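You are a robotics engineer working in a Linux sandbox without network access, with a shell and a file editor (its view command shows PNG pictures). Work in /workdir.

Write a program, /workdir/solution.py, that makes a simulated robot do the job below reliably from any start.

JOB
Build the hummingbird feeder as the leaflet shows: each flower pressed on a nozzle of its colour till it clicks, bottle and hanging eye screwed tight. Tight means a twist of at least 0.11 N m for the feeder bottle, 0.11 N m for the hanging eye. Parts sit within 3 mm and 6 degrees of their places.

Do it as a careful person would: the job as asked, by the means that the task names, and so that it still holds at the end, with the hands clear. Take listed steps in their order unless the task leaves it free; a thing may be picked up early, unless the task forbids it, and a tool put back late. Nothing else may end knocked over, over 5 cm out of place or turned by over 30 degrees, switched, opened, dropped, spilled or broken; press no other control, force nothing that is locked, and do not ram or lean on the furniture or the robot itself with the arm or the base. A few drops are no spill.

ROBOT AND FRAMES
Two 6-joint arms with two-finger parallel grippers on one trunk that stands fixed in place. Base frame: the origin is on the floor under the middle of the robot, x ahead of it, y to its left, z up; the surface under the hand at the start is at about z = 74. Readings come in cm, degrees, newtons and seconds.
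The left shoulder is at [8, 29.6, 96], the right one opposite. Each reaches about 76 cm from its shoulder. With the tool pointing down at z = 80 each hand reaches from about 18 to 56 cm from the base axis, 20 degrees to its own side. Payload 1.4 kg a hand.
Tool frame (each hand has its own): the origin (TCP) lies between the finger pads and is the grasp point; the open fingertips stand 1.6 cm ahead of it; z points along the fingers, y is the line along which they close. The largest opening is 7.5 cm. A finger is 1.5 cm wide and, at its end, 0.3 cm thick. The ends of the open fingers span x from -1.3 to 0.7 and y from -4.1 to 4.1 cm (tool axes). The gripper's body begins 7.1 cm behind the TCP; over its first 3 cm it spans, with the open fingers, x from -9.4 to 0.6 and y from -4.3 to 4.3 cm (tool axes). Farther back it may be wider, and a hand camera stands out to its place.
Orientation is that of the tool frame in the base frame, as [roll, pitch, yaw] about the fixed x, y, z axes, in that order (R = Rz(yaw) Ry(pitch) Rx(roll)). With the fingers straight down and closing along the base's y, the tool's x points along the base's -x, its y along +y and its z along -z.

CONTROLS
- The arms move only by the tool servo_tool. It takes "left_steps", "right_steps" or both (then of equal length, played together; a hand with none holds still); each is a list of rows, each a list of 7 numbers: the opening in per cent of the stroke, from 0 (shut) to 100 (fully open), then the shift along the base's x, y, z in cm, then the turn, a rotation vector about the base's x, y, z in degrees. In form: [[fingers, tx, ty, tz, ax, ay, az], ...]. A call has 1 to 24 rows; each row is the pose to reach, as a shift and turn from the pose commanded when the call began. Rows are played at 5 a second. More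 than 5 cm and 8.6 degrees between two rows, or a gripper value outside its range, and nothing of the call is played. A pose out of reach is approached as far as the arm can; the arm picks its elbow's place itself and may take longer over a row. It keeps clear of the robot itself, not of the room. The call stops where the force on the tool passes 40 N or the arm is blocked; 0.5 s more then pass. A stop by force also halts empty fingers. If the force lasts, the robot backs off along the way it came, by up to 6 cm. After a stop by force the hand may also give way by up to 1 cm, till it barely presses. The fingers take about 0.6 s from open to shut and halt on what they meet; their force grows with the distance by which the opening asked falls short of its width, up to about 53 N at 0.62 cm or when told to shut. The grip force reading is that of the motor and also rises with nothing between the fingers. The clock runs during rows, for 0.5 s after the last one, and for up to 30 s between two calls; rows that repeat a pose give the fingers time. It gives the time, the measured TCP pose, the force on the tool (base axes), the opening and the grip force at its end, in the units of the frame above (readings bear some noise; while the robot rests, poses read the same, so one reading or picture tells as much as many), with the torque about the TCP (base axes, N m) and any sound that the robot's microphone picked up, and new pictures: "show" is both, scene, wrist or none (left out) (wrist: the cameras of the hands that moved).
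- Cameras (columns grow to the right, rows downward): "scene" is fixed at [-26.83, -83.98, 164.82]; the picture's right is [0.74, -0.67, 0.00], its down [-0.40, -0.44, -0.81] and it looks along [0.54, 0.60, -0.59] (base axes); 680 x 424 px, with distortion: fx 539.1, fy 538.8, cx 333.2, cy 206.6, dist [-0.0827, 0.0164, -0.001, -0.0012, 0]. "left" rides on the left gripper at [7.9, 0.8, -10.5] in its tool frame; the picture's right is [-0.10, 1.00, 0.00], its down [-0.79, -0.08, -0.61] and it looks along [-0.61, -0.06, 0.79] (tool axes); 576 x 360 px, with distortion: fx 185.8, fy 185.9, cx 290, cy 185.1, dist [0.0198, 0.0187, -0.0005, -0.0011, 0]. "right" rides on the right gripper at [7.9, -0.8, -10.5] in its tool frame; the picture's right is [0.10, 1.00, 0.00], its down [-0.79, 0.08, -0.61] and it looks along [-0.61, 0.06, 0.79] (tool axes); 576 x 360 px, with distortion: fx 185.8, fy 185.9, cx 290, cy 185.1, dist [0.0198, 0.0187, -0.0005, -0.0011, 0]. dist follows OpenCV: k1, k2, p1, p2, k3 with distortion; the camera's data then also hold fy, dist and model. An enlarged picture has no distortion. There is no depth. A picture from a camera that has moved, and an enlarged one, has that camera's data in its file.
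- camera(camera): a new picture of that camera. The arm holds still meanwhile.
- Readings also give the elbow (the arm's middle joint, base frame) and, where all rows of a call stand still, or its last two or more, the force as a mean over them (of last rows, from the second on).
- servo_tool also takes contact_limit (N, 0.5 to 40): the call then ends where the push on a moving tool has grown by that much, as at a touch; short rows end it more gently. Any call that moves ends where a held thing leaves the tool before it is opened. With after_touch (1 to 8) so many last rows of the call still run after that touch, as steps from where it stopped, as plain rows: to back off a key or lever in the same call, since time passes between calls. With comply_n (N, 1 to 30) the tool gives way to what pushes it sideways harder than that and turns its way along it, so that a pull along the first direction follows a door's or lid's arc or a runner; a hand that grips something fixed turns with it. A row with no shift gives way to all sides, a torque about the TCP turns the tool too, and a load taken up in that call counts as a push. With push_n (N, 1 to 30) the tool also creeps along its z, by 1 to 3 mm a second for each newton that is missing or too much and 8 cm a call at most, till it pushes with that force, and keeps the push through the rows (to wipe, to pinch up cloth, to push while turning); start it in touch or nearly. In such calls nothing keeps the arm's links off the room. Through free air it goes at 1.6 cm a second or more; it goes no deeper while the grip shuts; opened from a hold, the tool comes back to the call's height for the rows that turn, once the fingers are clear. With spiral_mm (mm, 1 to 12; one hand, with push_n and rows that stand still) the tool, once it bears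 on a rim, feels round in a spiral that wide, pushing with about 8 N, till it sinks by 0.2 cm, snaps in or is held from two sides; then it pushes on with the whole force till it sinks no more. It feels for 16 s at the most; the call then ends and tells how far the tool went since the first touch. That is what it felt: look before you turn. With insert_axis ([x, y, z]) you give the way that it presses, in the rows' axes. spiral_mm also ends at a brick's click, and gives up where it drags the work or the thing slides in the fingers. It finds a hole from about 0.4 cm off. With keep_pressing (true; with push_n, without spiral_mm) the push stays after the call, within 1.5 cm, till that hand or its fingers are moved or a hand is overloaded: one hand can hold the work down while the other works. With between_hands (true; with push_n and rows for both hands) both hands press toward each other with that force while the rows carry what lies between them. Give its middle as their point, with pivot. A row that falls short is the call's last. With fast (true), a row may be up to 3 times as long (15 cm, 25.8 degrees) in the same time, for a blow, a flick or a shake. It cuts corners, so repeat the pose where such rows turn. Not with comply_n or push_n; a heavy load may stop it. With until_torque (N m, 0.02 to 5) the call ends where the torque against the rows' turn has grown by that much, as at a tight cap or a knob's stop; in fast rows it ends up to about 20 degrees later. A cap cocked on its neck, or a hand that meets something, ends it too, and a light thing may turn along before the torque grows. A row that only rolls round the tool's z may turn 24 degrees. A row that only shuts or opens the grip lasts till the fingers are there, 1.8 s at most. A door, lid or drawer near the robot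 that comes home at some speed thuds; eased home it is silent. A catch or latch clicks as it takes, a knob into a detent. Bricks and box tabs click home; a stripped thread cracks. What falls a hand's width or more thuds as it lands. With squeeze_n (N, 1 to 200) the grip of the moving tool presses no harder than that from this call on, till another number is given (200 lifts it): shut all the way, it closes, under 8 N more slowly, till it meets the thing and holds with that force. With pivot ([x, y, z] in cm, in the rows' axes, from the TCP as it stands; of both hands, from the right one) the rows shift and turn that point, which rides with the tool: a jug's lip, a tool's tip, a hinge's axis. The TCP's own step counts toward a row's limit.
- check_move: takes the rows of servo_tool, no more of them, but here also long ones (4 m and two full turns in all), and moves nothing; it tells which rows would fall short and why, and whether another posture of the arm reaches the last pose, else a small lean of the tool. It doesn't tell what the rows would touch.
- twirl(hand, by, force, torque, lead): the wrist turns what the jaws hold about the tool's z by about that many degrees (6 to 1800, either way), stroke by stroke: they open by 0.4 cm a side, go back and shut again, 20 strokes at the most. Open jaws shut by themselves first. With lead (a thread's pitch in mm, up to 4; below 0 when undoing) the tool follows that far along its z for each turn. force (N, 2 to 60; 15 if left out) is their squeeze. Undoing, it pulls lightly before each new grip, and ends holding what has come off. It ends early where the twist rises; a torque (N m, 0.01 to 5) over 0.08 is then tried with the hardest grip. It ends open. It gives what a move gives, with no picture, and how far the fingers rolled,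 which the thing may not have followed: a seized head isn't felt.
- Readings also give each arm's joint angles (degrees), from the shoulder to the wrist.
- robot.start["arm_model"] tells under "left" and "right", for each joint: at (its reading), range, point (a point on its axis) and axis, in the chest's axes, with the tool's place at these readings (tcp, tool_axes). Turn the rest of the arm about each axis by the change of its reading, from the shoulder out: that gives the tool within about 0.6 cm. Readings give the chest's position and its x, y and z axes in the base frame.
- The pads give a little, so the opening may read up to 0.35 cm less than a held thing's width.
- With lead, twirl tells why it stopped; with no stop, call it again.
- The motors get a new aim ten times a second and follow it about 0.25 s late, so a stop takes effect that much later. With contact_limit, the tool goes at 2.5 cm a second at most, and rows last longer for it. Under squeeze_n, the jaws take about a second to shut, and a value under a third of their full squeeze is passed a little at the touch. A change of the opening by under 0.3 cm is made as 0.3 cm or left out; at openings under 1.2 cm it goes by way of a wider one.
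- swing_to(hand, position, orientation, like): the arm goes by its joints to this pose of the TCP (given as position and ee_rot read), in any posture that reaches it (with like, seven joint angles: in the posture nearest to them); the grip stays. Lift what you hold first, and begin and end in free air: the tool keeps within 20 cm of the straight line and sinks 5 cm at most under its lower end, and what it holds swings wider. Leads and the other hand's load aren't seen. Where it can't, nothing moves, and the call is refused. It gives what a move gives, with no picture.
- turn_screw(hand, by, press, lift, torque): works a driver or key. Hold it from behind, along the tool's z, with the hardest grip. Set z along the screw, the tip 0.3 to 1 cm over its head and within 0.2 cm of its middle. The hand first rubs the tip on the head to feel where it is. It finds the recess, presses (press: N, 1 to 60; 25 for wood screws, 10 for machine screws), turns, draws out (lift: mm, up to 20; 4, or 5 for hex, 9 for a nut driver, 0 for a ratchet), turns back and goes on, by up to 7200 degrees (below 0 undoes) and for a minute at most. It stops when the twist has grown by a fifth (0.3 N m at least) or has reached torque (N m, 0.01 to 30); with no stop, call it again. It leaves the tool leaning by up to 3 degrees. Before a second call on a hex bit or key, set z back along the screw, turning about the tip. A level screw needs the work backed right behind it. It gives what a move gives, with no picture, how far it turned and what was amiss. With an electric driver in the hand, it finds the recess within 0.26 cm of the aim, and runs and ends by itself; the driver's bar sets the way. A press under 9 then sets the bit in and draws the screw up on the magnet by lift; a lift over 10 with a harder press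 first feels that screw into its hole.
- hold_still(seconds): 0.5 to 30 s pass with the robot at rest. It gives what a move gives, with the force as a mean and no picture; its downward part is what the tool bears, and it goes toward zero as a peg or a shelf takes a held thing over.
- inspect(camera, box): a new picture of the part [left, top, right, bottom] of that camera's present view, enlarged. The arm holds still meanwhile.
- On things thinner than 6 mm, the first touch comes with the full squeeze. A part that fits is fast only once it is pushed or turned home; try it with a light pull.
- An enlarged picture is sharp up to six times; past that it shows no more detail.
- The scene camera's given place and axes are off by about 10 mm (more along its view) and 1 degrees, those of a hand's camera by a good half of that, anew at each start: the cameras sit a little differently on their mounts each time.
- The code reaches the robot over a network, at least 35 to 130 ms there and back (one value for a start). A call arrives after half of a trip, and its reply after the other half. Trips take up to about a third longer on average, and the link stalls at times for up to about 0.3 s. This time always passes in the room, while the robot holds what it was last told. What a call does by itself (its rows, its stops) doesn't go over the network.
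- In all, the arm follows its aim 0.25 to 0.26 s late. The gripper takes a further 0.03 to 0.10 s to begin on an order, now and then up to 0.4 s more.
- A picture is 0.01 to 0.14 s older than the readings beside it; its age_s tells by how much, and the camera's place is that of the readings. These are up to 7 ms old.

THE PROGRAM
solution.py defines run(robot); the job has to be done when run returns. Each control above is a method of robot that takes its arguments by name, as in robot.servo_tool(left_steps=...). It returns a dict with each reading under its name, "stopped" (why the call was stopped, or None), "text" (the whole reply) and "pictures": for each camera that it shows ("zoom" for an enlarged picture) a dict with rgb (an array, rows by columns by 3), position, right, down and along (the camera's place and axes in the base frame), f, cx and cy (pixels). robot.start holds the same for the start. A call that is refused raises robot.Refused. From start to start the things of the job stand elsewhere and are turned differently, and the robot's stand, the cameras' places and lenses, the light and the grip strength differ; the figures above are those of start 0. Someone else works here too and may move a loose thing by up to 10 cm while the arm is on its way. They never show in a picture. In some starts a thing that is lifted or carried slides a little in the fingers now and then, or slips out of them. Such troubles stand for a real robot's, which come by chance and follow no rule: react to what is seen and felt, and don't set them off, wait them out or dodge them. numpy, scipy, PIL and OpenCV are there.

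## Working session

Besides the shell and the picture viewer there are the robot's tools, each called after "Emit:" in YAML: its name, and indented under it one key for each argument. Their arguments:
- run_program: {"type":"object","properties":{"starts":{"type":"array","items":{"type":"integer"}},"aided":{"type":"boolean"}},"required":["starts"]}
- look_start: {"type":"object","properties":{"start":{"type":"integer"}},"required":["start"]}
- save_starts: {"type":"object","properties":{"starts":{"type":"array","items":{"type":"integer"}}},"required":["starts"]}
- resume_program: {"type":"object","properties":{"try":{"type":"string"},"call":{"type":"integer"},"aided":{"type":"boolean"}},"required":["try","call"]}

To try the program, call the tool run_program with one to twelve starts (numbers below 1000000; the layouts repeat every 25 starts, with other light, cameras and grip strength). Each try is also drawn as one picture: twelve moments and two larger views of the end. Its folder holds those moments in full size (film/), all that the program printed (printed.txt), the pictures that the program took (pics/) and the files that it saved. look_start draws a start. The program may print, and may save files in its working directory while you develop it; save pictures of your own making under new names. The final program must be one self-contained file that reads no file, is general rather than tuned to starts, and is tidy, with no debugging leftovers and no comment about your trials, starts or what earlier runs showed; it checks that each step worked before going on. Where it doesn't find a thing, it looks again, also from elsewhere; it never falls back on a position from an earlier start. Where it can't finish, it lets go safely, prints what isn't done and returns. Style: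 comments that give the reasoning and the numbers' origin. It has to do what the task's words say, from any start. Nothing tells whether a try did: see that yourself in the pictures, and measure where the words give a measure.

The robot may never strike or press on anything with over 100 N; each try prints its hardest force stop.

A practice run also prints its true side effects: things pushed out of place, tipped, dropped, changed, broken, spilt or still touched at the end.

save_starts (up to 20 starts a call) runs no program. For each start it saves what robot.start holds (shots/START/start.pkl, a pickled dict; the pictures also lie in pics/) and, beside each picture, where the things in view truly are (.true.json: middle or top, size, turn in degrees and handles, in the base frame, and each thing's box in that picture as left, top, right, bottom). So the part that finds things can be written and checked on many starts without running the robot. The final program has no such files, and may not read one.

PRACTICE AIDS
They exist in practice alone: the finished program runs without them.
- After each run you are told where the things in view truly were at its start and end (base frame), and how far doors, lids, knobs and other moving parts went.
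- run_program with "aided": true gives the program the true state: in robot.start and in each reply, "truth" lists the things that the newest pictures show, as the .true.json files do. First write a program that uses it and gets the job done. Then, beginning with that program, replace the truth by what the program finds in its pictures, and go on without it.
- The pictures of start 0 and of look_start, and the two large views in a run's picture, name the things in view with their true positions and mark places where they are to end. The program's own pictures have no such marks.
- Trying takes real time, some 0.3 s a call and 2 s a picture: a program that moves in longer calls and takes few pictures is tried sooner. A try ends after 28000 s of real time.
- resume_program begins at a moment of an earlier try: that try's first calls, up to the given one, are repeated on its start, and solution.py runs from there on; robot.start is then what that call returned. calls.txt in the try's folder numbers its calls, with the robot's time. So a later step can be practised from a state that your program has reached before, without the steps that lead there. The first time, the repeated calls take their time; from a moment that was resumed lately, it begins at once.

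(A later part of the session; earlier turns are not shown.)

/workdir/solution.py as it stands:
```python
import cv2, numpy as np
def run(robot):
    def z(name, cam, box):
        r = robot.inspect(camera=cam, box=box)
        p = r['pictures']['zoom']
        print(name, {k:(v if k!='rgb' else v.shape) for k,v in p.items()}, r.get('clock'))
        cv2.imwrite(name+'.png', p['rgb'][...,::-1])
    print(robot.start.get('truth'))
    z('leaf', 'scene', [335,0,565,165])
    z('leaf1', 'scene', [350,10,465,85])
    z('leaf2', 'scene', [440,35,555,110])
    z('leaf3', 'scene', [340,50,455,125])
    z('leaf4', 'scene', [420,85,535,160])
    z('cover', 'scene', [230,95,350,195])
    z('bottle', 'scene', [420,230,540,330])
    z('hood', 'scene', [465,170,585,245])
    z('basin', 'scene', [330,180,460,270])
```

View /workdir/pics/a.png

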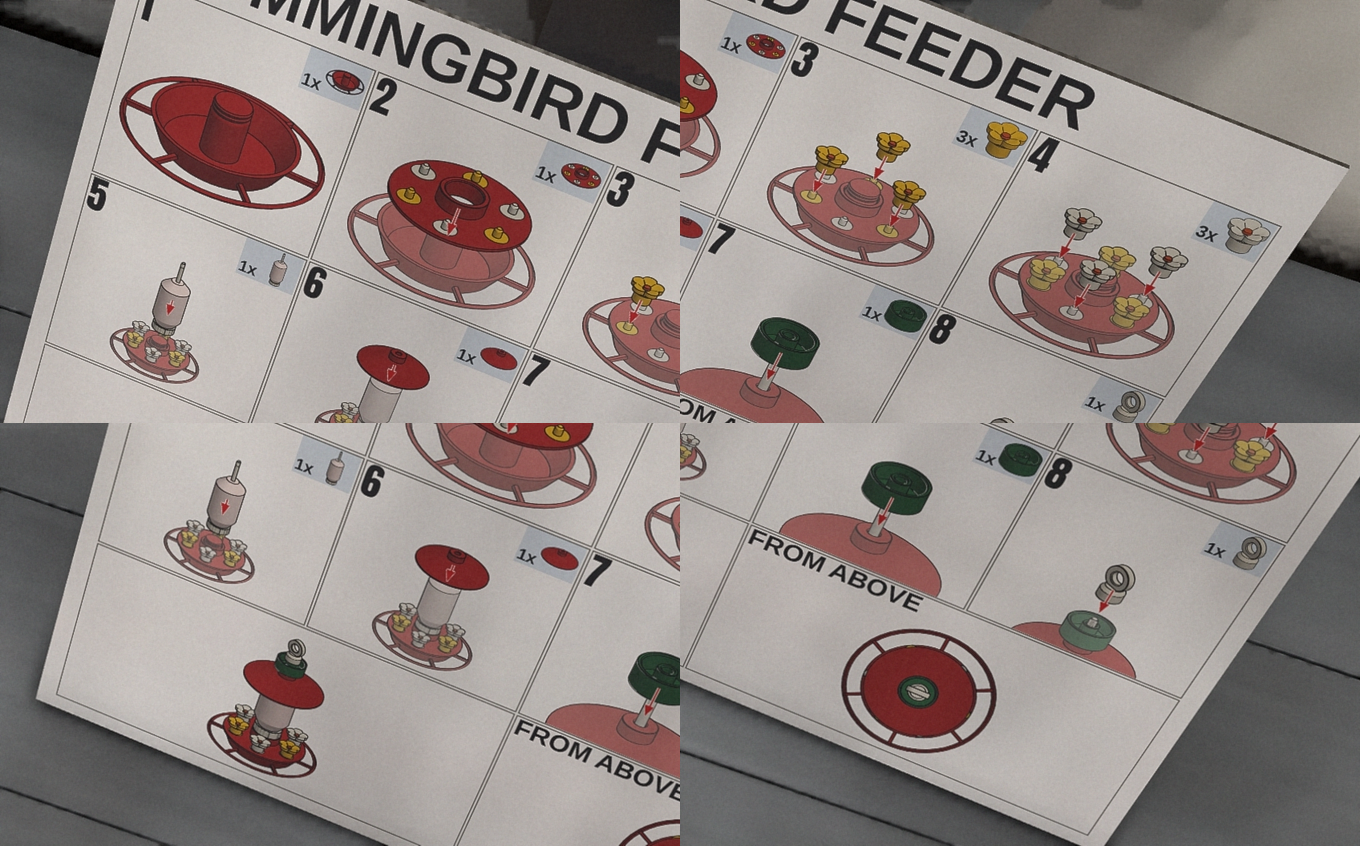

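View /workdir/pics/b.png

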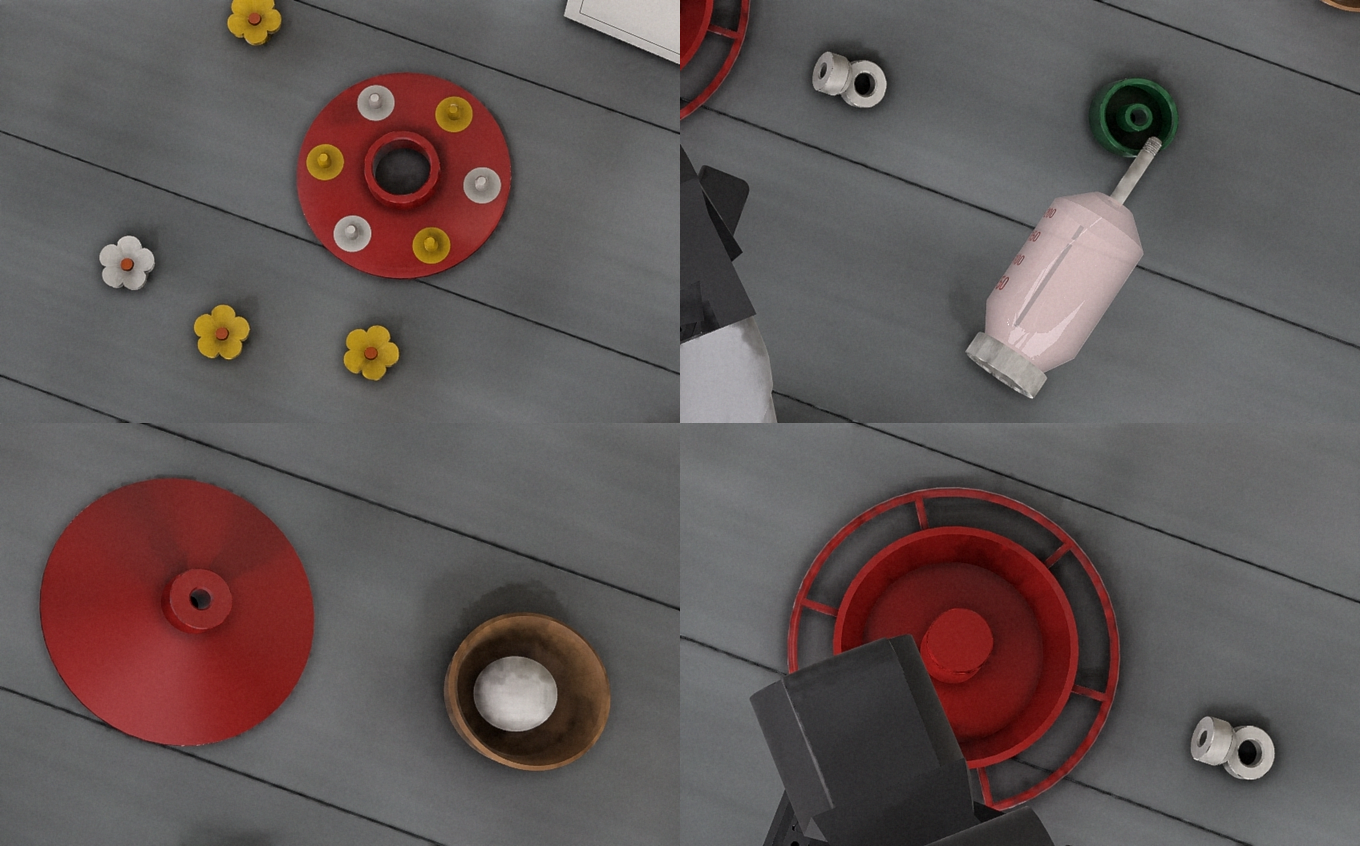

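```bash
cd /workdir
python3 - <<'EOF'
import json,pickle,numpy as np
for i in range(12):
    th={}
    t=json.load(open(f'shots/{i}/pics/000_scene.true.json'))['things']
    d=pickle.load(open(f'shots/{i}/start.pkl','rb'))
    print(i, ' '.join(f"{x['name'].split()[-1][:3] if 'flower' not in x['name'] else x['name'][0]}({x['centre'][0]:.0f},{x['centre'][1]:.0f}"+(f",y{x['yaw']:.0f},t{x['tilt']}" if x['tilt'] else '')+")" for x in t), 'z',t[0]['foot_top_z'][0])
    print('    ',d['left_position'],d['left_ee_rot'],d['right_position'],d['right_ee_rot'],d['chest position'], d['pictures']['scene']['position'], d['pictures']['scene']['f'],d['pictures']['left']['f'],d['pictures']['right']['f'])
EOF
```

```text
0 bas(39,5) cov(63,16) hoo(45,-20) cup(36,-40) y(45,57) w(45,46) y(38,48) w(44,39) y(59,44) w(77,34) bot(64,-22,y136,t90) eye(59,-11,y-77,t106) z 74.0
     [30.86, 24.82, 100.81] [179.6, 0.3, 180.0] [27.06, -2.53, 96.94] [179.2, -0.1, -179.7] [-0.0, -0.01, 96.0] [-26.83 -83.98 164.82] 539.1 185.8 185.8
1 bas(62,-8) cov(64,15) hoo(61,-28) cup(46,-35) y(36,11) w(50,17) y(52,8) w(55,33) y(62,36) w(54,42) bot(38,-4,y-157,t90) eye(45,-15,y149,t106) z 74.0
     [26.15, 46.29, 96.65] [179.3, -0.4, -179.8] [30.71, -12.8, 96.85] [179.4, 0.1, -179.7] [-0.0, -0.0, 96.02] [ 36.6   61.94 165.32] 399.1 185.8 185.8
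2 bas(43,-7) cov(42,11) hoo(74,-31) cup(38,-21) y(51,23) w(68,6) y(54,28) w(73,27) y(76,4) w(42,30) bot(56,-24,y-29,t90) eye(59,-5,y68,t106) bal(56,-38,y45,t45) dis(56,-39) z 74.0
     [30.57, 13.63, 99.17] [179.8, 0.4, 179.8] [27.62, -43.77, 96.63] [-179.7, -0.6, 180.0] [-0.01, 0.0, 95.99] [  6.04  87.6  169.61] 539.1 185.8 185.8
3 bas(62,-7) cov(25,14) hoo(58,-29) cup(46,-16) y(55,18) w(49,19) y(35,27) w(49,30) y(62,24) w(64,32) bot(39,1,y7,t90) eye(43,-23,y13,t106) z 74.0
     [32.3, 22.71, 100.0] [179.7, 0.2, 179.9] [26.53, -6.88, 96.83] [-180.0, 0.5, -179.8] [-0.0, -0.0, 96.01] [ 36.38 -74.01 144.89] 467.4 185.8 185.8
4 bas(51,-5) cov(45,18) hoo(54,-24) cup(30,-45) y(39,4) w(54,44) y(69,37) w(63,8) y(57,26) w(62,13) bot(30,-3,y-94,t90) eye(44,-46,y167,t106) z 74.0
     [26.58, 45.75, 100.06] [179.3, 0.2, -179.7] [29.72, -15.17, 100.55] [179.4, 0.1, -179.9] [-0.01, 0.01, 95.99] [ 22.73 -91.95 193.85] 497.7 185.8 185.8
5 bas(61,-4) cov(54,34) hoo(60,-24) cup(30,-40) y(35,11) w(29,40) y(38,34) w(50,52) y(49,21) w(64,18) bot(43,7,y145,t90) eye(45,-11,y129,t106) bal(55,-37,y80,t45) dis(55,-38) z 74.0
     [30.12, 14.29, 96.84] [-179.5, 0.0, 180.0] [30.67, -12.98, 96.87] [179.3, 0.3, -179.7] [-0.01, 0.0, 95.99] [ 14.85  83.61 149.82] 450.4 185.8 185.8
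6 bas(45,-8) cov(61,18) hoo(61,-34) cup(49,-40) y(67,30) w(50,32) y(49,16) w(31,37) y(48,25) w(56,48) bot(40,-39,y-16,t90) eye(45,-24,y4,t106) z 74.0
     [25.81, 46.81, 96.56] [179.4, -0.3, -179.8] [25.7, -8.92, 101.84] [179.5, 0.0, -179.7] [0.01, -0.0, 95.99] [ 27.55  -3.43 187.06] 458.1 185.8 185.8
7 bas(46,-12) cov(39,11) hoo(68,-31) cup(52,-50) y(58,18) w(53,4) y(66,-4) w(50,26) y(72,2) w(49,33) bot(46,-38,y-160,t90) eye(66,-20,y-110,t106) t-s(48,78) z 74.0
     [28.67, 42.68, 96.59] [179.4, -0.1, -179.8] [27.76, -18.5, 100.89] [179.5, 0.2, -179.9] [-0.01, 0.0, 95.99] [ 40.14  67.53 154.36] 405.4 185.8 185.8
8 bas(61,-4) cov(54,17) hoo(59,-24) cup(30,-34) y(69,9) w(32,31) y(24,31) w(48,47) y(42,5) w(52,38) bot(42,-7,y-52,t90) eye(40,-46,y-89,t106) bal(51,-44,y100,t45) dis(51,-44) z 74.0
     [33.18, 21.56, 96.76] [179.7, 0.4, 179.9] [31.79, -9.55, 96.87] [179.4, -0.1, -179.6] [-0.01, -0.01, 95.99] [-36.5  -96.11 212.01] 539.1 185.8 185.8
9 bas(48,-17) cov(38,3) hoo(61,-42) cup(32,-23) y(44,22) w(41,32) y(53,7) w(66,11) y(64,-7) w(60,25) bot(44,-30,y50,t90) eye(35,-45,y-10,t106) bal(44,-46,y80,t45) dis(45,-47) z 74.0
     [31.11, 11.8, 100.17] [-179.4, 0.1, 179.7] [34.24, -19.23, 96.73] [179.6, -0.3, 180.0] [-0.02, -0.0, 96.0] [ 17.28 -75.47 154.47] 427.0 185.8 185.8
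10 bas(34,1) cov(64,5) hoo(63,-15) cup(43,-22) y(59,18) w(33,17) y(56,32) w(28,37) y(51,41) w(68,35) bot(38,-34,y39,t90) eye(52,-10,y-126,t106) z 74.0
     [32.82, 22.08, 96.78] [179.8, 0.3, 180.0] [26.54, -7.01, 96.8] [-179.9, 0.5, -179.7] [0.01, -0.01, 96.01] [  15.08 -105.48  153.72] 539.1 185.8 185.8
11 bas(38,-2) cov(59,-6) hoo(69,-42) cup(52,-41) y(49,29) w(38,34) y(61,19) w(58,25) y(42,19) w(60,10) bot(49,-26,y10,t90) eye(43,-17,y-151,t106) z 74.0
     [32.02, 9.03, 96.89] [-179.5, 0.1, 179.8] [29.91, -14.75, 96.87] [179.3, 0.2, -179.9] [0.01, -0.01, 96.0] [ 29.58 -78.25 158.01] 494.8 185.8 185.8
```

```bash
mkdir -p /workdir/dev; cd /workdir/dev; cat > k0.py <<'EOF'
import pickle,numpy as np
from scipy.spatial.transform import Rotation as Rot
for s in (0,1,5):
  d=pickle.load(open(f'/workdir/shots/{s}/start.pkl','rb'))
  for h in ('left','right'):
    m=d['arm_model'][h]
    P=np.array(m['point']);A=np.array(m['axis']);at=np.array(m['at'])
    tcp=np.array(m['tcp']);T=np.array(m['tool_axes']).T
    # go to the zero pose: j1=0,j2=0,j4=90,j5=90,j6=90,j7=0
    q=np.array([0,0,0,90,90,90,0.])
    R=np.eye(3);t=np.zeros(3);P2=[];A2=[]
    for i in range(7):
        P2.append(R@P[i]+t);A2.append(R@A[i])
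        if i==2: continue
        Ri=Rot.from_rotvec(A[i]/np.linalg.norm(A[i])*np.radians(q[i]-at[i])).as_matrix()
        t=t+R@(P[i]-Ri@P[i]);R=R@Ri
    print(s,h,np.round(P2,2).tolist(),np.round(A2,3).tolist(),np.round(R@tcp+t,2),np.round(R@T,3).tolist(),m['range'])
EOF
python3 k0.py
```

```text
0 left [[6.0, 30.0, -4.09], [8.0, 30.0, 0.0], [8.0, 30.0, 0.0], [8.0, 29.99, 26.4], [32.5, 30.0, 32.4], [36.45, 30.0, 25.0], [32.5, 30.0, 21.47]] [[0.0, 0.0, -1.0], [-0.0, 1.0, 0.0], [0.0, 0.0, 0.0], [-0.0, 1.0, 0.0], [-0.0, 1.0, 0.0], [1.0, 0.0, -0.0], [0.0, -0.0, 1.0]] [28.1  30.    8.37] [[-1.0, 0.0, -0.0], [-0.0, 1.0, 0.0], [0.0, 0.0, -1.0]] [[-148.0, 173.0], [-88.0, 118.0], [0.0, 0.0], [2.0, 175.0], [-88.0, 88.0], [2.0, 178.0], [-118.0, 118.0]]
0 right [[6.0, -30.0, -4.09], [8.0, -30.0, -0.0], [8.0, -30.0, -0.0], [7.99, -30.0, 26.4], [32.5, -30.0, 32.4], [36.45, -30.0, 25.0], [32.5, -30.0, 21.48]] [[0.0, 0.0, 1.0], [0.0, 1.0, 0.0], [0.0, 0.0, 0.0], [0.0, 1.0, -0.0], [0.0, 1.0, 0.0], [-1.0, 0.0, -0.0], [0.0, 0.0, -1.0]] [ 28.1  -30.     8.37] [[-1.0, 0.0, 0.0], [0.0, 1.0, 0.0], [-0.0, 0.0, -1.0]] [[-148.0, 173.0], [-88.0, 118.0], [0.0, 0.0], [2.0, 175.0], [-88.0, 88.0], [2.0, 178.0], [-118.0, 118.0]]
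1 left [[6.0, 30.0, -4.09], [8.0, 29.99, -0.0], [8.0, 29.99, -0.0], [8.0, 29.99, 26.4], [32.49, 30.0, 32.41], [36.45, 30.0, 25.0], [32.5, 30.0, 21.48]] [[0.0, 0.0, -1.0], [-0.0, 1.0, 0.0], [0.0, 0.0, 0.0], [-0.0, 1.0, 0.0], [-0.0, 1.0, -0.0], [1.0, 0.0, 0.0], [-0.0, 0.0, 1.0]] [28.1  30.    8.37] [[-1.0, -0.0, 0.0], [-0.0, 1.0, -0.0], [-0.0, -0.0, -1.0]] [[-148.0, 173.0], [-88.0, 118.0], [0.0, 0.0], [2.0, 175.0], [-88.0, 88.0], [2.0, 178.0], [-118.0, 118.0]]
1 right [[6.0, -30.0, -4.09], [7.99, -30.0, 0.0], [7.99, -30.0, 0.0], [7.99, -30.0, 26.4], [32.5, -30.0, 32.4], [36.45, -30.0, 25.01], [32.5, -30.0, 21.47]] [[0.0, 0.0, 1.0], [0.0, 1.0, 0.0], [0.0, 0.0, 0.0], [0.0, 1.0, -0.0], [0.0, 1.0, -0.0], [-1.0, 0.0, -0.0], [0.0, 0.0, -1.0]] [ 28.11 -30.     8.37] [[-1.0, 0.0, 0.0], [0.0, 1.0, 0.0], [-0.0, 0.0, -1.0]] [[-148.0, 173.0], [-88.0, 118.0], [0.0, 0.0], [2.0, 175.0], [-88.0, 88.0], [2.0, 178.0], [-118.0, 118.0]]
5 left [[6.0, 30.0, -4.09], [8.0, 30.0, 0.0], [8.0, 30.0, 0.0], [8.0, 29.99, 26.4], [32.49, 30.0, 32.4], [36.45, 30.0, 25.0], [32.5, 29.99, 21.47]] [[0.0, 0.0, -1.0], [0.0, 1.0, 0.0], [0.0, 0.0, 0.0], [0.0, 1.0, -0.0], [0.0, 1.0, -0.0], [1.0, -0.0, -0.0], [0.0, -0.0, 1.0]] [28.09 30.    8.37] [[-1.0, 0.0, -0.0], [0.0, 1.0, 0.0], [0.0, 0.0, -1.0]] [[-148.0, 173.0], [-88.0, 118.0], [0.0, 0.0], [2.0, 175.0], [-88.0, 88.0], [2.0, 178.0], [-118.0, 118.0]]
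5 right [[6.0, -30.0, -4.09], [8.0, -30.0, 0.0], [8.0, -30.0, 0.0], [8.01, -30.0, 26.4], [32.5, -30.0, 32.39], [36.46, -30.0, 24.99], [32.5, -30.01, 21.46]] [[0.0, 0.0, 1.0], [0.0, 1.0, 0.0], [0.0, 0.0, 0.0], [0.0, 1.0, -0.0], [0.0, 1.0, -0.0], [-1.0, 0.0, 0.0], [-0.0, 0.0, -1.0]] [ 28.1  -30.     8.37] [[-1.0, -0.0, -0.0], [0.0, 1.0, 0.0], [0.0, -0.0, -1.0]] [[-148.0, 173.0], [-88.0, 118.0], [0.0, 0.0], [2.0, 175.0], [-88.0, 88.0], [2.0, 178.0], [-118.0, 118.0]]
```

```bash
cd /workdir/dev; cat > kin.py <<'EOF'
import numpy as np
from scipy.spatial.transform import Rotation as Rot
SIDE={'left':1,'right':-1}
UPPER,FORE,FORE_BEND,WRIST,TOOL,OFFSET=26.4,np.hypot(24.5,6),np.degrees(np.arctan2(6,24.5)),7.4,16.63,4.4
def rot(v): return Rot.from_rotvec(np.radians(np.asarray(v,float))).as_matrix()
def rvec(R): return np.degrees(Rot.from_matrix(R).as_rotvec())
def rx(a): return rot([a,0,0])
def ry(a): return rot([0,a,0])
def rz(a): return rot([0,0,a])
DOWN=np.diag([-1.,1,-1])
# my joints: yaw (ccw), shoulder, elbow, pitch, side (0 = straight), roll (ccw seen from above)
def my_q(hand,a):
    s=SIDE[hand]
    return np.array([-s*a[0],a[1],a[3],a[4],s*(a[5]-90),s*a[6]])
def limits(hand):
    lo,hi=np.array([-148,-88,2,-88,-88,-118.]),np.array([173,118,175,88,88,118.])
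    if hand=='left': lo[0],hi[0]=-173,148
    return lo,hi
def fk(hand,q,full=False):
    R=rz(q[0]);p=np.array([6,30.*SIDE[hand],96])+R@[2,0,0];pts=[p]
    R=R@ry(q[1]);p=p+R@[0,0,UPPER];pts.append(p)
    R=R@ry(q[2]-90);p=p+R@[24.5,0,6];pts.append(p)
    R=R@ry(q[3]-90);p=p+R@[0,0,-WRIST];pts.append(p)
    R=R@rx(q[4])@rz(q[5]);p=p+R@[-OFFSET,0,-TOOL]
    return (p,R@DOWN,pts) if full else (p,R@DOWN)
def ik(hand,p,R):
    w=np.asarray(p)-R@[OFFSET,0,TOOL]-[6,30.*SIDE[hand],96]
    yaw=np.degrees(np.arctan2(w[1],w[0]))
    M=rz(-yaw)@R@DOWN
    a,b,c=Rot.from_matrix(M).as_euler('YXZ',degrees=True)
    r=np.hypot(w[0],w[1])-2+WRIST*np.sin(np.radians(a));z=w[2]+WRIST*np.cos(np.radians(a))
    d=np.hypot(r,z)
    k=(d*d-UPPER**2-FORE**2)/(2*UPPER*FORE)
    if k>1: return None
    e=np.degrees(np.arccos(max(k,-1)))
    sh=np.degrees(np.arctan2(r,z)-np.arctan2(FORE*np.sin(np.radians(e)),UPPER+FORE*np.cos(np.radians(e))))
    el=e+FORE_BEND
    return np.array([yaw,sh,el,a+180-sh-el,b,c])
def margin(hand,q):
    if q is None: return -99
    lo,hi=limits(hand)
    return min((q-lo).min(),(hi-q).min(),q[2]-FORE_BEND)
if __name__=='__main__':
    import pickle
    for s in range(4):
        d=pickle.load(open(f'/workdir/shots/{s}/start.pkl','rb'))
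        for h in SIDE:
            q=my_q(h,d[h+'_joint angles']);p,R=fk(h,q)
            R0=Rot.from_euler('xyz',d[h+'_ee_rot'],degrees=True).as_matrix()
            print(p-d[h+'_position'],rvec(R@R0.T).round(2),(ik(h,p,R)-q).round(3))
    q=np.array([20,30,70,40,35,60.]);print(ik('left',*fk('left',q)))
    for z in (75,78,82,86,90,94,96,98,100,102):
        out=[]
        for roll in (0,90):
            ok=[r for r in np.arange(10,60,.5) if margin('left',ik('left',[6+r,30,z],rz(roll)@DOWN))>1]
            out.append((ok[0],ok[-1]) if ok else None)
        print(z,out)
EOF
python3 kin.py
```

```text
[-0.00635858  0.01124202 -0.00707209] [0.06 0.01 0.  ] [ 0. -0.  0. -0. -0. -0.]
[-0.00111277 -0.0325294  -0.02455115] [-0.02 -0.01  0.  ] [ 0. -0. -0.  0. -0.  0.]
[0.04702736 0.00611664 0.00312856] [ 0.03 -0.05  0.  ] [-0.  0.  0. -0.  0.  0.]
[-0.0169535   0.01387301 -0.00790805] [-0.02  0.09  0.  ] [ 0. -0.  0. -0.  0. -0.]
[-0.04639008 -0.00438627 -0.03264069] [-0.04  0.08 -0.1 ] [ 0. -0.  0. -0. -0. -0.]
[-0.0121501  -0.01527434 -0.01176714] [-0.05  0.03 -0.1 ] [-0.  0.  0. -0.  0.  0.]
[ 0.02702399 -0.00881098 -0.00783939] [ 0.04 -0.09 -0.1 ] [ 0. -0.  0.  0.  0.  0.]
[-0.00891045 -0.01520671  0.02818421] [ 0.05  0.   -0.  ] [ 0.  0. -0. -0. -0. -0.]
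[20. 30. 70. 40. 35. 60.]
75 [(np.float64(10.0), np.float64(49.0)), (np.float64(10.0), np.float64(53.0))]
78 [(np.float64(10.0), np.float64(48.5)), (np.float64(10.0), np.float64(53.0))]
82 [(np.float64(10.0), np.float64(48.0)), (np.float64(10.0), np.float64(52.0))]
86 [(np.float64(10.0), np.float64(47.0)), (np.float64(10.0), np.float64(51.0))]
90 [(np.float64(10.0), np.float64(45.0)), (np.float64(10.0), np.float64(49.0))]
94 [(np.float64(10.0), np.float64(42.0)), (np.float64(10.0), np.float64(46.0))]
96 [(np.float64(10.0), np.float64(40.0)), (np.float64(10.0), np.float64(44.5))]
98 [(np.float64(10.0), np.float64(37.5)), (np.float64(10.5), np.float64(42.0))]
100 [(np.float64(10.5), np.float64(34.5)), (np.float64(14.0), np.float64(38.5))]
102 [(np.float64(15.0), np.float64(29.5)), (np.float64(19.0), np.float64(33.5))]
```

```bash
cd /workdir/dev; cat > lib0.py <<'EOF'
import pickle, cv2
np.set_printoptions(precision=2, suppress=True, linewidth=200)
class Dev:
    def __init__(s, robot):
        s.r=robot; s.last=dict(robot.start); s.log=[]; s.grip={'left':100,'right':100}
        s.cmd={h:s.pose(h) for h in SIDE}
    def pose(s,h):
        return np.array(s.last[h+'_position'],float), Rot.from_euler('xyz',s.last[h+'_ee_rot'],degrees=True).as_matrix()
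    def q(s,h): return my_q(h,s.last[h+'_joint angles'])
    def rows(s,h,poses,g=None,**kw):
        if g is not None: s.grip[h]=g
        for i in range(0,len(poses),24):
            p0,R0=s.cmd[h]
            rows=[[s.grip[h],*map(float,p-p0),*map(float,rvec(R@R0.T))] for p,R in poses[i:i+24]]
            r=s.r.servo_tool(**{h+'_steps':rows},**kw); s.last.update(r)
            s.cmd[h]=poses[i:i+24][-1]
            if r['stopped']:
                print('STOP',r['stopped']); s.cmd[h]=s.pose(h); break
        return r
    def go(s,h,p,R,g=None,step=4,ang=7,hold=1,**kw):
        q0=ik(h,*s.cmd[h]); q1=ik(h,p,R)
        assert margin(h,q1)>0,(h,p,q1)
        n=1
        while True:
            ps=[fk(h,q0+(q1-q0)*k/n) for k in range(n+1)]
            if all(np.linalg.norm(a[0]-b[0])<step and np.linalg.norm(rvec(a[1]@b[1].T))<ang for a,b in zip(ps,ps[1:])): break
            n+=1
        return s.rows(h,ps[1:]+[ps[-1]]*hold,g,**kw)
    def err(s,h):
        p,R=s.pose(h); pc,Rc=s.cmd[h]
        return f"dp {p-pc} dR {rvec(R@Rc.T)} dq {ik(h,p,R)-ik(h,pc,Rc) if ik(h,p,R) is not None else None} F {s.last[h+'_force']} T {s.last[h+'_torque']}"
    def shot(s,cam,name,box=None):
        r=s.r.camera(camera=cam) if box is None else s.r.inspect(camera=cam,box=box)
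        p=dict(r['pictures'][cam if box is None else 'zoom'])
        s.log.append(dict(name=name,cam=cam,pic=p,state={k:v for k,v in s.last.items() if k not in('pictures','text')},truth=r.get('truth')))
        return p
    def save(s): pickle.dump(s.log,open('log.pkl','wb'))
def tool(yaw,tilt=0,roll=0): return rz(yaw)@ry(-tilt)@rz(roll)@DOWN
def bearing(h,p): return np.degrees(np.arctan2(p[1]-30*SIDE[h],p[0]-6))
EOF
cat > e1.py <<'EOF'
def run(robot):
    d=Dev(robot); T={t['name']:t for t in robot.start['truth']}
    try:
        h='right'
        d.go(h,[28,-40,98],tool(-20)); print(d.err(h)); print(d.last['text'])
        h='left'
        for g in (100,60,30,0):
            d.rows(h,[d.cmd[h]]*4,g); print(g,d.last['left_finger_gap'],d.last['left_finger_force'],d.err(h))
            d.shot(h,f'g{g}'); d.shot(h,f'gz{g}',[190,120,390,245])
        d.grip[h]=100
        k=0
        for p,tilt,roll in [([40,25,92],0,0),([40,25,86],0,0),([48,22,84],0,0),([48,22,84],0,40),([48,22,84],0,-40),([50,28,86],0,-90),([48,12,86],0,90),
                            ([52,22,92],20,0),([58,20,86],30,0),([62,20,86],45,0),([45,25,95],30,0),([55,20,88],30,50),([55,20,88],30,-50),([35,25,88],0,0),([40,25,92],0,0)]:
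            d.go(h,p,tool(bearing(h,p),tilt,roll)); print(p,tilt,roll,d.err(h)); d.shot(h,f'p{k}'); k+=1
        # small steps
        for v in ([.1,0,0],[.1,0,0],[.1,0,0],[.1,0,0],[-.1,0,0],[-.1,0,0],[-.1,0,0],[-.1,0,0],[-.1,0,0],[-.1,0,0],[0,.1,0],[0,.1,0],[0,.1,0],[0,.1,0],[0,.1,0],[0,-.1,0],[0,-.1,0],[0,-.1,0],[0,-.1,0],[0,-.1,0],[0,0,.2],[0,0,.2],[0,0,.2],[0,0,.2],[0,0,-.2],[0,0,-.2],[0,0,-.2],[0,0,-.2]):
            d.rows(h,[(d.cmd[h][0]+v,d.cmd[h][1])]); print(v,d.pose(h)[0],d.err(h))
        d.shot('scene','sc')
    finally: d.save()
EOF
cat > mk <<'EOF'
#!/bin/bash
cd /workdir/dev; (sed '/^if __name__/,$d' kin.py; cat lib0.py $1) > ../solution.py
EOF
chmod +x mk; ./mk e1.py
```

```text
(no output)
```

Emit:
run_program:
  starts: [6]
  aided: true

```text
start 6: the program ran to its end; ended at 66 s after 72 calls; force stops 0; side effects: none; picture: runs/003_start6/film.png
truly, at the start (base frame, cm): feeder basin middle [44.9, -8.2, 76.7], turned 62.0 degrees; feeder cover middle [60.9, 18.3, 74.9], turned 101.0 degrees; rain hood middle [61.2, -33.7, 75.7], turned -153.0 degrees; ant cup middle [48.8, -40.1, 75.0], turned 78.0 degrees; yellow feeder flower middle [66.7, 30.2, 75.0], turned 81.0 degrees; white feeder flower middle [49.5, 31.7, 75.0], turned 103.0 degrees; yellow feeder flower middle [49.4, 15.8, 75.0], turned 14.0 degrees; white feeder flower middle [30.6, 37.4, 75.0], turned 125.0 degrees; yellow feeder flower middle [47.5, 24.7, 75.0], turned 106.0 degrees; white feeder flower middle [56.4, 47.7, 75.0], turned -52.0 degrees; feeder bottle middle [39.7, -38.9, 76.8], turned -16.0 degrees; hanging eye middle [45.1, -23.8, 74.9], turned 4.0 degrees
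truly, at the end (base frame, cm): feeder basin middle [44.9, -8.2, 76.7], turned 62.0 degrees; feeder cover middle [60.9, 18.3, 74.9], turned 101.0 degrees; rain hood middle [61.2, -33.7, 75.7], turned -153.0 degrees; ant cup middle [48.8, -40.1, 75.0], turned 78.0 degrees; yellow feeder flower middle [66.7, 30.2, 75.0], turned 81.0 degrees; white feeder flower middle [49.5, 31.7, 75.0], turned 103.0 degrees; yellow feeder flower middle [49.4, 15.8, 75.0], turned 14.0 degrees; white feeder flower middle [30.6, 37.4, 75.0], turned 125.0 degrees; yellow feeder flower middle [47.5, 24.7, 75.0], turned 106.0 degrees; white feeder flower middle [56.4, 47.7, 75.0], turned -52.0 degrees; feeder bottle middle [39.7, -38.9, 76.8], turned -16.0 degrees; hanging eye middle [45.1, -23.8, 74.9], turned 4.0 degrees; table football ball middle [62.2, -48.5, 76.3], turned 70.0 degrees; small wooden dish middle [62.4, -48.9, 75.4], turned -99.0 degrees
.26  0.37 -0.23] dq [-0.35  0.66 -0.32  0.06  0.2   0.12] F [3.7, -0.3, 0.5] T [0.05, 0.04, -0.02]
[0, 0.1, 0] [39.87 25.25 91.76] dp [ 0.07 -0.15 -0.24] dR [ 0.26  0.37 -0.03] dq [-0.3   0.67 -0.36  0.09  0.2   0.26] F [3.1, -0.9, 0.3] T [0.03, 0.01, 0.02]
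[0, 0.1, 0] [39.8  25.32 91.72] dp [ 0.   -0.18 -0.28] dR [0.27 0.47 0.07] dq [-0.35  0.64 -0.2   0.06  0.2   0.41] F [3.6, -1.5, 0.9] T [0.04, 0.03, 0.06]
[0, -0.1, 0] [39.78 25.32 91.72] dp [-0.02 -0.08 -0.28] dR [0.28 0.56 0.06] dq [-0.2   0.66 -0.21  0.15  0.2   0.27] F [2.2, -0.9, 1.2] T [0.0, 0.03, 0.03]
[0, -0.1, 0] [39.79 25.32 91.73] dp [-0.01  0.02 -0.27] dR [0.28 0.56 0.06] dq [-0.05  0.65 -0.22  0.17  0.2   0.12] F [1.4, -0.9, -0.9] T [0.05, 0.0, 0.07]
[0, -0.1, 0] [39.74 25.19 91.72] dp [-0.06 -0.01 -0.28] dR [ 0.29  0.56 -0.14] dq [-0.13  0.55 -0.05  0.1   0.2  -0.  ] F [0.8, 0.6, -0.8] T [0.04, 0.01, -0.04]
[0, -0.1, 0] [39.76 25.24 91.72] dp [-0.04  0.14 -0.28] dR [ 0.29  0.56 -0.04] dq [ 0.11  0.54 -0.05  0.1   0.2  -0.14] F [3.2, 0.0, -0.8] T [0.04, 0.02, 0.02]
[0, -0.1, 0] [39.74 25.14 91.73] dp [-0.06  0.14 -0.27] dR [ 0.29  0.56 -0.14] dq [ 0.09  0.49  0.    0.1   0.2  -0.22] F [3.3, 0.0, -0.3] T [0.03, 0.01, -0.09]
[0, 0, 0.2] [39.71 25.16 91.75] dp [-0.09  0.16 -0.45] dR [ 0.29  0.56 -0.14] dq [ 0.11  0.48  0.44 -0.32  0.2  -0.25] F [0.7, -0.6, -0.9] T [0.02, -0.04, -0.03]
[0, 0, 0.2] [39.61 25.24 91.79] dp [-0.19  0.24 -0.61] dR [ 0.33  0.86 -0.04] dq [ 0.22  0.57  0.73 -0.4   0.2  -0.26] F [0.6, -0.8, -0.9] T [0.04, 0.01, -0.01]
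[0, 0, 0.2] [39.59 25.19 91.96] dp [-0.21  0.19 -0.64] dR [ 0.33  0.86 -0.14] dq [ 0.13  0.54  0.84 -0.48  0.2  -0.27] F [-1.0, 0.3, -2.4] T [0.03, -0.07, -0.04]
[0, 0, 0.2] [39.6  25.19 92.14] dp [-0.2   0.19 -0.66] dR [ 0.33  0.86 -0.14] dq [ 0.13  0.56  0.86 -0.52  0.2  -0.27] F [-0.5, 0.2, -1.9] T [-0.01, 0.01, -0.03]
[0, 0, -0.2] [39.64 25.15 92.11] dp [-0.16  0.15 -0.49] dR [ 0.32  0.76 -0.14] dq [ 0.08  0.52  0.51 -0.23  0.2  -0.22] F [-0.7, 0.4, -2.0] T [0.03, 0.01, -0.02]
[0, 0, -0.2] [39.79 25.19 92.09] dp [-0.01  0.19 -0.31] dR [ 0.27  0.47 -0.13] dq [ 0.17  0.5   0.07 -0.07  0.2  -0.31] F [2.7, 0.5, -0.5] T [0.05, 0.03, -0.02]
[0, 0, -0.2] [39.83 25.16 92.08] dp [ 0.03  0.16 -0.12] dR [ 0.26  0.37 -0.13] dq [ 0.14  0.44 -0.3   0.26  0.2  -0.27] F [3.7, -0.2, 0.2] T [0.04, 0.03, 0.01]
[0, 0, -0.2] [39.88 25.17 91.96] dp [ 0.08  0.17 -0.04] dR [ 0.24  0.27 -0.13] dq [ 0.16  0.43 -0.48  0.35  0.2  -0.3 ] F [2.8, -1.3, 1.4] T [0.07, 0.05, -0.03]
```

```bash
cd /workdir; cat runs/003_start6/printed.txt; head -20 runs/003_start6/calls.txt
```

```text
dp [ 0.28 -0.09 -0.06] dR [-0.11  0.57 -0.3 ] dq [ 0.2   1.08 -0.92  0.32 -0.33 -0.5 ] F [2.6, -1.0, 1.7] T [0.02, 0.08, -0.01]
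clock: 2.6
left_position: [25.83, 46.8, 96.56]
left_ee_rot: [179.4, -0.3, -179.9]
left_force: [0.4, -0.8, 0.4]
left_torque: [0.02, 0.0, -0.02]
left_finger_gap: 7.51
left_finger_force: 0.0
left_joint angles: [-34.4, 5.0, 0.0, 102.8, 72.2, 90.6, -34.3]
left_elbow: [9.49, 32.41, 122.3]
right_position: [28.28, -40.09, 97.94]
right_ee_rot: [-179.7, -0.5, 159.7]
right_force: [2.6, -1.0, 1.7]
right_torque: [0.02, 0.08, -0.01]
right_finger_gap: 7.51
right_finger_force: 0.1
right_joint angles: [-23.6, 4.0, 0.0, 100.7, 75.8, 90.3, -3.3]
right_elbow: [9.5, -31.49, 122.29]
right joints allow a turn about the tool's z of: [130.0, -120.0]
chest position: [0.01, -0.0, 95.99]
chest axes: [[1.0, 0.0, 0.0], [0.0, 1.0, 0.0], [0.0, 0.0, 1.0]]
100 7.51 0.3 dp [ 0.02 -0.01  0.  ] dR [ 0.   0.  -0.1] dq [-0.05  0.01 -0.01  0.   -0.   -0.05] F [0.8, -0.7, -0.4] T [0.02, 0.02, -0.01]
60 4.49 0.0 dp [ 0.02 -0.01  0.  ] dR [ 0.   0.  -0.1] dq [-0.05  0.01 -0.01  0.   -0.   -0.05] F [-0.4, 0.1, -0.6] T [-0.03, -0.02, -0.02]
30 2.29 0.1 dp [ 0.02 -0.02  0.  ] dR [ 0.   0.  -0.1] dq [-0.07  0.   -0.   -0.   -0.   -0.03] F [0.0, -0.7, 0.2] T [0.02, -0.01, -0.02]
0 0.0 45.7 dp [ 0.02 -0.02  0.  ] dR [ 0.   0.  -0.1] dq [-0.07  0.   -0.   -0.   -0.   -0.03] F [0.2, -0.3, 0.1] T [0.01, 0.01, 0.01]
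[40, 25, 92] 0 0 dp [-0.3  -0.06  0.25] dR [-0.28  0.14 -0.13] dq [-0.04 -0.63  0.37  0.36 -0.3  -0.09] F [-5.4, 0.9, -1.5] T [-0.02, 0.0, -0.06]
[40, 25, 86] 0 0 dp [ 0.28 -0.07  0.55] dR [-0.41 -0.75 -0.14] dq [ 0.07 -0.56 -0.61  0.37 -0.3  -0.21] F [0.8, -0.6, 2.1] T [0.01, 0.05, -0.02]
[48, 22, 84] 0 0 dp [0.03 0.12 0.4 ] dR [-0.31 -0.55  0.28] dq [ 0.25 -0.91  0.62 -0.31 -0.2   0.04] F [-7.5, 0.8, -0.2] T [-0.01, -0.04, 0.04]
[48, 22, 84] 0 40 dp [-0.2  -0.17 -0.51] dR [-0.08  0.76 -0.72] dq [-0.24  0.78 -0.08  0.05 -0.17 -0.48] F [1.8, -1.1, -0.3] T [0.0, 0.01, -0.04]
[48, 22, 84] 0 -40 dp [-0.13  0.25 -0.47] dR [0.05 0.56 0.99] dq [ 0.37  0.54  0.19 -0.18 -0.09  0.62] F [1.3, -1.0, -0.5] T [-0.02, 0.0, 0.03]
[50, 28, 86] 0 -90 dp [-0.05 -0.29 -0.5 ] dR [0.13 0.79 0.3 ] dq [-0.38  1.15 -0.79  0.45  0.01  0.68] F [3.2, -1.1, -1.4] T [-0.01, -0.04, 0.06]
[48, 12, 86] 0 90 dp [0.08 0.25 0.22] dR [-0.16 -0.37 -0.1 ] dq [ 0.34 -0.52  0.41 -0.29 -0.04 -0.44] F [0.8, 0.6, 0.0] T [-0.04, -0.02, -0.03]
[52, 22, 92] 20 0 dp [ 0.11 -0.21 -0.43] dR [ 0.09  0.49 -0.03] dq [-0.24  0.97 -0.68  0.2   0.07  0.19] F [3.7, -0.7, -0.2] T [-0.02, -0.01, 0.03]
[58, 20, 86] 30 0 dp [0.25 0.17 0.93] dR [-0.3  -0.66  0.48] dq [ 0.26 -0.64 -0.82  0.76 -0.04  0.28] F [2.8, -0.4, 3.0] T [0.03, 0.08, 0.03]
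[62, 20, 86] 45 0 dp [-0.11 -0.2  -0.83] dR [-0.02  1.12 -0.09] dq [-0.17  1.17 -0.68  0.6  -0.09  0.22] F [5.1, -2.6, -1.3] T [0.01, 0.09, 0.04]
[45, 25, 95] 30 0 dp [ 0.41 -0.18 -0.06] dR [-0.08 -0.59 -0.19] dq [-0.18  0.46 -0.2  -0.86 -0.01 -0.01] F [3.8, -0.7, 0.6] T [-0.05, -0.05, 0.0]
[55, 20, 88] 30 50 dp [-0.31 -0.02  0.2 ] dR [ 0.63  0.09 -0.48] dq [-0.24 -0.62  0.36  0.45  0.41 -0.52] F [-6.5, 0.8, -0.3] T [0.08, -0.01, -0.04]
[55, 20, 88] 30 -50 dp [-0.08  0.18  0.22] dR [-0.64  0.08  0.61] dq [ 0.35 -0.43  0.11  0.24 -0.42  0.55] F [-2.7, 0.8, -0.4] T [-0.09, 0.12, -0.03]
[35, 25, 88] 0 0 dp [ 0.08 -0.17 -0.14] dR [ 0.31  0.05 -0.72] dq [-0.5   0.42 -0.21 -0.11  0.3  -0.22] F [6.4, -3.1, -0.4] T [0.04, 0.01, -0.05]
[40, 25, 92] 0 0 dp [-0.09 -0.03 -0.05] dR [ 0.22 -0.54 -0.43] dq [-0.24 -0.66  1.   -0.84  0.3  -0.19] F [-7.4, 1.2, -2.4] T [0.0, -0.07, -0.07]
[0.1, 0, 0] [39.99 24.94 91.98] dp [-0.11 -0.06 -0.02] dR [ 0.12 -0.52 -0.43] dq [-0.25 -0.71  1.   -0.79  0.2  -0.19] F [-4.7, 0.1, -1.3] T [0.02, -0.08, -0.03]
[0.1, 0, 0] [40.1  24.95 91.99] dp [-0.1  -0.05 -0.01] dR [ 0.12 -0.52 -0.43] dq [-0.23 -0.69  0.96 -0.77  0.2  -0.21] F [-4.1, 0.6, -1.3] T [0.0, -0.08, -0.01]
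[0.1, 0, 0] [40.19 24.92 92.1 ] dp [-0.11 -0.08  0.1 ] dR [ 0.12 -0.52 -0.43] dq [-0.27 -0.74  0.78 -0.54  0.2  -0.16] F [-4.9, -0.7, -2.4] T [0.04, -0.06, -0.03]
[0.1, 0, 0] [40.29 24.96 92.09] dp [-0.11 -0.04  0.09] dR [ 0.12 -0.52 -0.43] dq [-0.21 -0.75  0.82 -0.57  0.2  -0.22] F [-5.2, -0.3, -2.2] T [0.0, -0.02, 0.0]
[-0.1, 0, 0] [40.3  24.96 92.09] dp [ 0.   -0.04  0.09] dR [ 0.12 -0.52 -0.43] dq [-0.19 -0.51  0.46 -0.45  0.2  -0.24] F [-5.0, 0.2, -1.5] T [0.02, -0.04, -0.03]
[-0.1, 0, 0] [40.31 24.96 92.1 ] dp [ 0.11 -0.04  0.1 ] dR [ 0.12 -0.52 -0.43] dq [-0.17 -0.26  0.07 -0.31  0.2  -0.27] F [-2.1, -0.3, 0.1] T [0.0, -0.04, -0.05]
[-0.1, 0, 0] [40.31 24.96 92.1 ] dp [ 0.21 -0.04  0.1 ] dR [ 0.12 -0.52 -0.43] dq [-0.15 -0.04 -0.26 -0.2   0.2  -0.29] F [-1.3, -0.3, 0.4] T [0.0, 0.0, -0.02]
[-0.1, 0, 0] [40.31 24.95 92.11] dp [ 0.31 -0.05  0.11] dR [ 0.12 -0.52 -0.43] dq [-0.14  0.19 -0.62 -0.07  0.2  -0.29] F [2.2, -1.1, 0.7] T [0.02, 0.0, -0.03]
[-0.1, 0, 0] [40.02 24.88 91.93] dp [ 0.12 -0.12 -0.07] dR [ 0.18 -0.13 -0.43] dq [-0.28  0.23 -0.2  -0.13  0.2  -0.15] F [6.5, 0.0, 1.2] T [0.03, 0.03, -0.07]
[-0.1, 0, 0] [39.84 25.   91.77] dp [ 0.04 -0.   -0.23] dR [ 0.26  0.37 -0.43] dq [-0.13  0.55 -0.21  0.06  0.2  -0.31] F [4.1, -1.2, 0.5] T [0.02, 0.04, -0.02]
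[0, 0.1, 0] [39.83 25.02 91.78] dp [ 0.03 -0.08 -0.22] dR [ 0.26  0.37 -0.33] dq [-0.24  0.56 -0.24  0.08  0.2  -0.1 ] F [3.3, -0.2, -0.6] T [-0.01, 0.0, -0.02]
[0, 0.1, 0] [39.86 25.13 91.75] dp [ 0.06 -0.07 -0.25] dR [ 0.26  0.37 -0.23] dq [-0.2   0.63 -0.28  0.05  0.2  -0.03] F [3.2, -0.6, 0.4] T [0.06, 0.05, 0.0]
[0, 0.1, 0] [39.86 25.13 91.75] dp [ 0.06 -0.17 -0.25] dR [ 0.26  0.37 -0.23] dq [-0.35  0.66 -0.32  0.06  0.2   0.12] F [3.7, -0.3, 0.5] T [0.05, 0.04, -0.02]
[0, 0.1, 0] [39.87 25.25 91.76] dp [ 0.07 -0.15 -0.24] dR [ 0.26  0.37 -0.03] dq [-0.3   0.67 -0.36  0.09  0.2   0.26] F [3.1, -0.9, 0.3] T [0.03, 0.01, 0.02]
[0, 0.1, 0] [39.8  25.32 91.72] dp [ 0.   -0.18 -0.28] dR [0.27 0.47 0.07] dq [-0.35  0.64 -0.2   0.06  0.2   0.41] F [3.6, -1.5, 0.9] T [0.04, 0.03, 0.06]
[0, -0.1, 0] [39.78 25.32 91.72] dp [-0.02 -0.08 -0.28] dR [0.28 0.56 0.06] dq [-0.2   0.66 -0.21  0.15  0.2   0.27] F [2.2, -0.9, 1.2] T [0.0, 0.03, 0.03]
[0, -0.1, 0] [39.79 25.32 91.73] dp [-0.01  0.02 -0.27] dR [0.28 0.56 0.06] dq [-0.05  0.65 -0.22  0.17  0.2   0.12] F [1.4, -0.9, -0.9] T [0.05, 0.0, 0.07]
[0, -0.1, 0] [39.74 25.19 91.72] dp [-0.06 -0.01 -0.28] dR [ 0.29  0.56 -0.14] dq [-0.13  0.55 -0.05  0.1   0.2  -0.  ] F [0.8, 0.6, -0.8] T [0.04, 0.01, -0.04]
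[0, -0.1, 0] [39.76 25.24 91.72] dp [-0.04  0.14 -0.28] dR [ 0.29  0.56 -0.04] dq [ 0.11  0.54 -0.05  0.1   0.2  -0.14] F [3.2, 0.0, -0.8] T [0.04, 0.02, 0.02]
[0, -0.1, 0] [39.74 25.14 91.73] dp [-0.06  0.14 -0.27] dR [ 0.29  0.56 -0.14] dq [ 0.09  0.49  0.    0.1   0.2  -0.22] F [3.3, 0.0, -0.3] T [0.03, 0.01, -0.09]
[0, 0, 0.2] [39.71 25.16 91.75] dp [-0.09  0.16 -0.45] dR [ 0.29  0.56 -0.14] dq [ 0.11  0.48  0.44 -0.32  0.2  -0.25] F [0.7, -0.6, -0.9] T [0.02, -0.04, -0.03]
[0, 0, 0.2] [39.61 25.24 91.79] dp [-0.19  0.24 -0.61] dR [ 0.33  0.86 -0.04] dq [ 0.22  0.57  0.73 -0.4   0.2  -0.26] F [0.6, -0.8, -0.9] T [0.04, 0.01, -0.01]
[0, 0, 0.2] [39.59 25.19 91.96] dp [-0.21  0.19 -0.64] dR [ 0.33  0.86 -0.14] dq [ 0.13  0.54  0.84 -0.48  0.2  -0.27] F [-1.0, 0.3, -2.4] T [0.03, -0.07, -0.04]
[0, 0, 0.2] [39.6  25.19 92.14] dp [-0.2   0.19 -0.66] dR [ 0.33  0.86 -0.14] dq [ 0.13  0.56  0.86 -0.52  0.2  -0.27] F [-0.5, 0.2, -1.9] T [-0.01, 0.01, -0.03]
[0, 0, -0.2] [39.64 25.15 92.11] dp [-0.16  0.15 -0.49] dR [ 0.32  0.76 -0.14] dq [ 0.08  0.52  0.51 -0.23  0.2  -0.22] F [-0.7, 0.4, -2.0] T [0.03, 0.01, -0.02]
[0, 0, -0.2] [39.79 25.19 92.09] dp [-0.01  0.19 -0.31] dR [ 0.27  0.47 -0.13] dq [ 0.17  0.5   0.07 -0.07  0.2  -0.31] F [2.7, 0.5, -0.5] T [0.05, 0.03, -0.02]
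[0, 0, -0.2] [39.83 25.16 92.08] dp [ 0.03  0.16 -0.12] dR [ 0.26  0.37 -0.13] dq [ 0.14  0.44 -0.3   0.26  0.2  -0.27] F [3.7, -0.2, 0.2] T [0.04, 0.03, 0.01]
[0, 0, -0.2] [39.88 25.17 91.96] dp [ 0.08  0.17 -0.04] dR [ 0.24  0.27 -0.13] dq [ 0.16  0.43 -0.48  0.35  0.2  -0.3 ] F [2.8, -1.3, 1.4] T [0.07, 0.05, -0.03]
1 2.6 s servo_tool
2 3.9 s servo_tool
3 4.0 s camera
4 4.0 s inspect
5 5.6 s servo_tool
6 5.7 s camera
7 5.7 s inspect
8 7.3 s servo_tool
9 7.3 s camera
10 7.4 s inspect
11 8.9 s servo_tool
12 9.0 s camera
13 9.1 s inspect
14 11.4 s servo_tool
15 11.5 s camera
16 12.6 s servo_tool
17 12.7 s camera
18 14.1 s servo_tool
19 14.1 s camera
20 16.1 s servo_tool
```

```bash
cd /workdir/dev; cat > mont.py <<'EOF'
import sys,pickle,cv2,numpy as np,fnmatch
def mont(ims,cols,out,scale=1):
    h=max(i.shape[0] for i in ims);w=max(i.shape[1] for i in ims)
    ims=[cv2.copyMakeBorder(i,0,h-i.shape[0],0,w-i.shape[1],cv2.BORDER_CONSTANT) for i in ims]
    while len(ims)%cols: ims.append(np.zeros_like(ims[0]))
    m=np.vstack([np.hstack(ims[i:i+cols]) for i in range(0,len(ims),cols)])
    if scale!=1: m=cv2.resize(m,None,fx=scale,fy=scale,interpolation=cv2.INTER_AREA if scale<1 else cv2.INTER_CUBIC)
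    cv2.imwrite(out,m)
if __name__=='__main__':
    L=pickle.load(open(sys.argv[1]+'/log.pkl','rb'));ims=[]
    for e in L:
        if any(fnmatch.fnmatch(e['name'],p) for p in sys.argv[4:]):
            im=e['pic']['rgb'][...,::-1].copy();cv2.putText(im,e['name'],(4,16),0,.55,(0,255,255),1);ims.append(im)
    mont(ims,int(sys.argv[2]),'/workdir/pics/a.png',float(sys.argv[3]))
EOF
python3 mont.py ../runs/003_start6 2 1 g100 gz100 g30 gz30 g0 gz0
```

```text
(no output)
```

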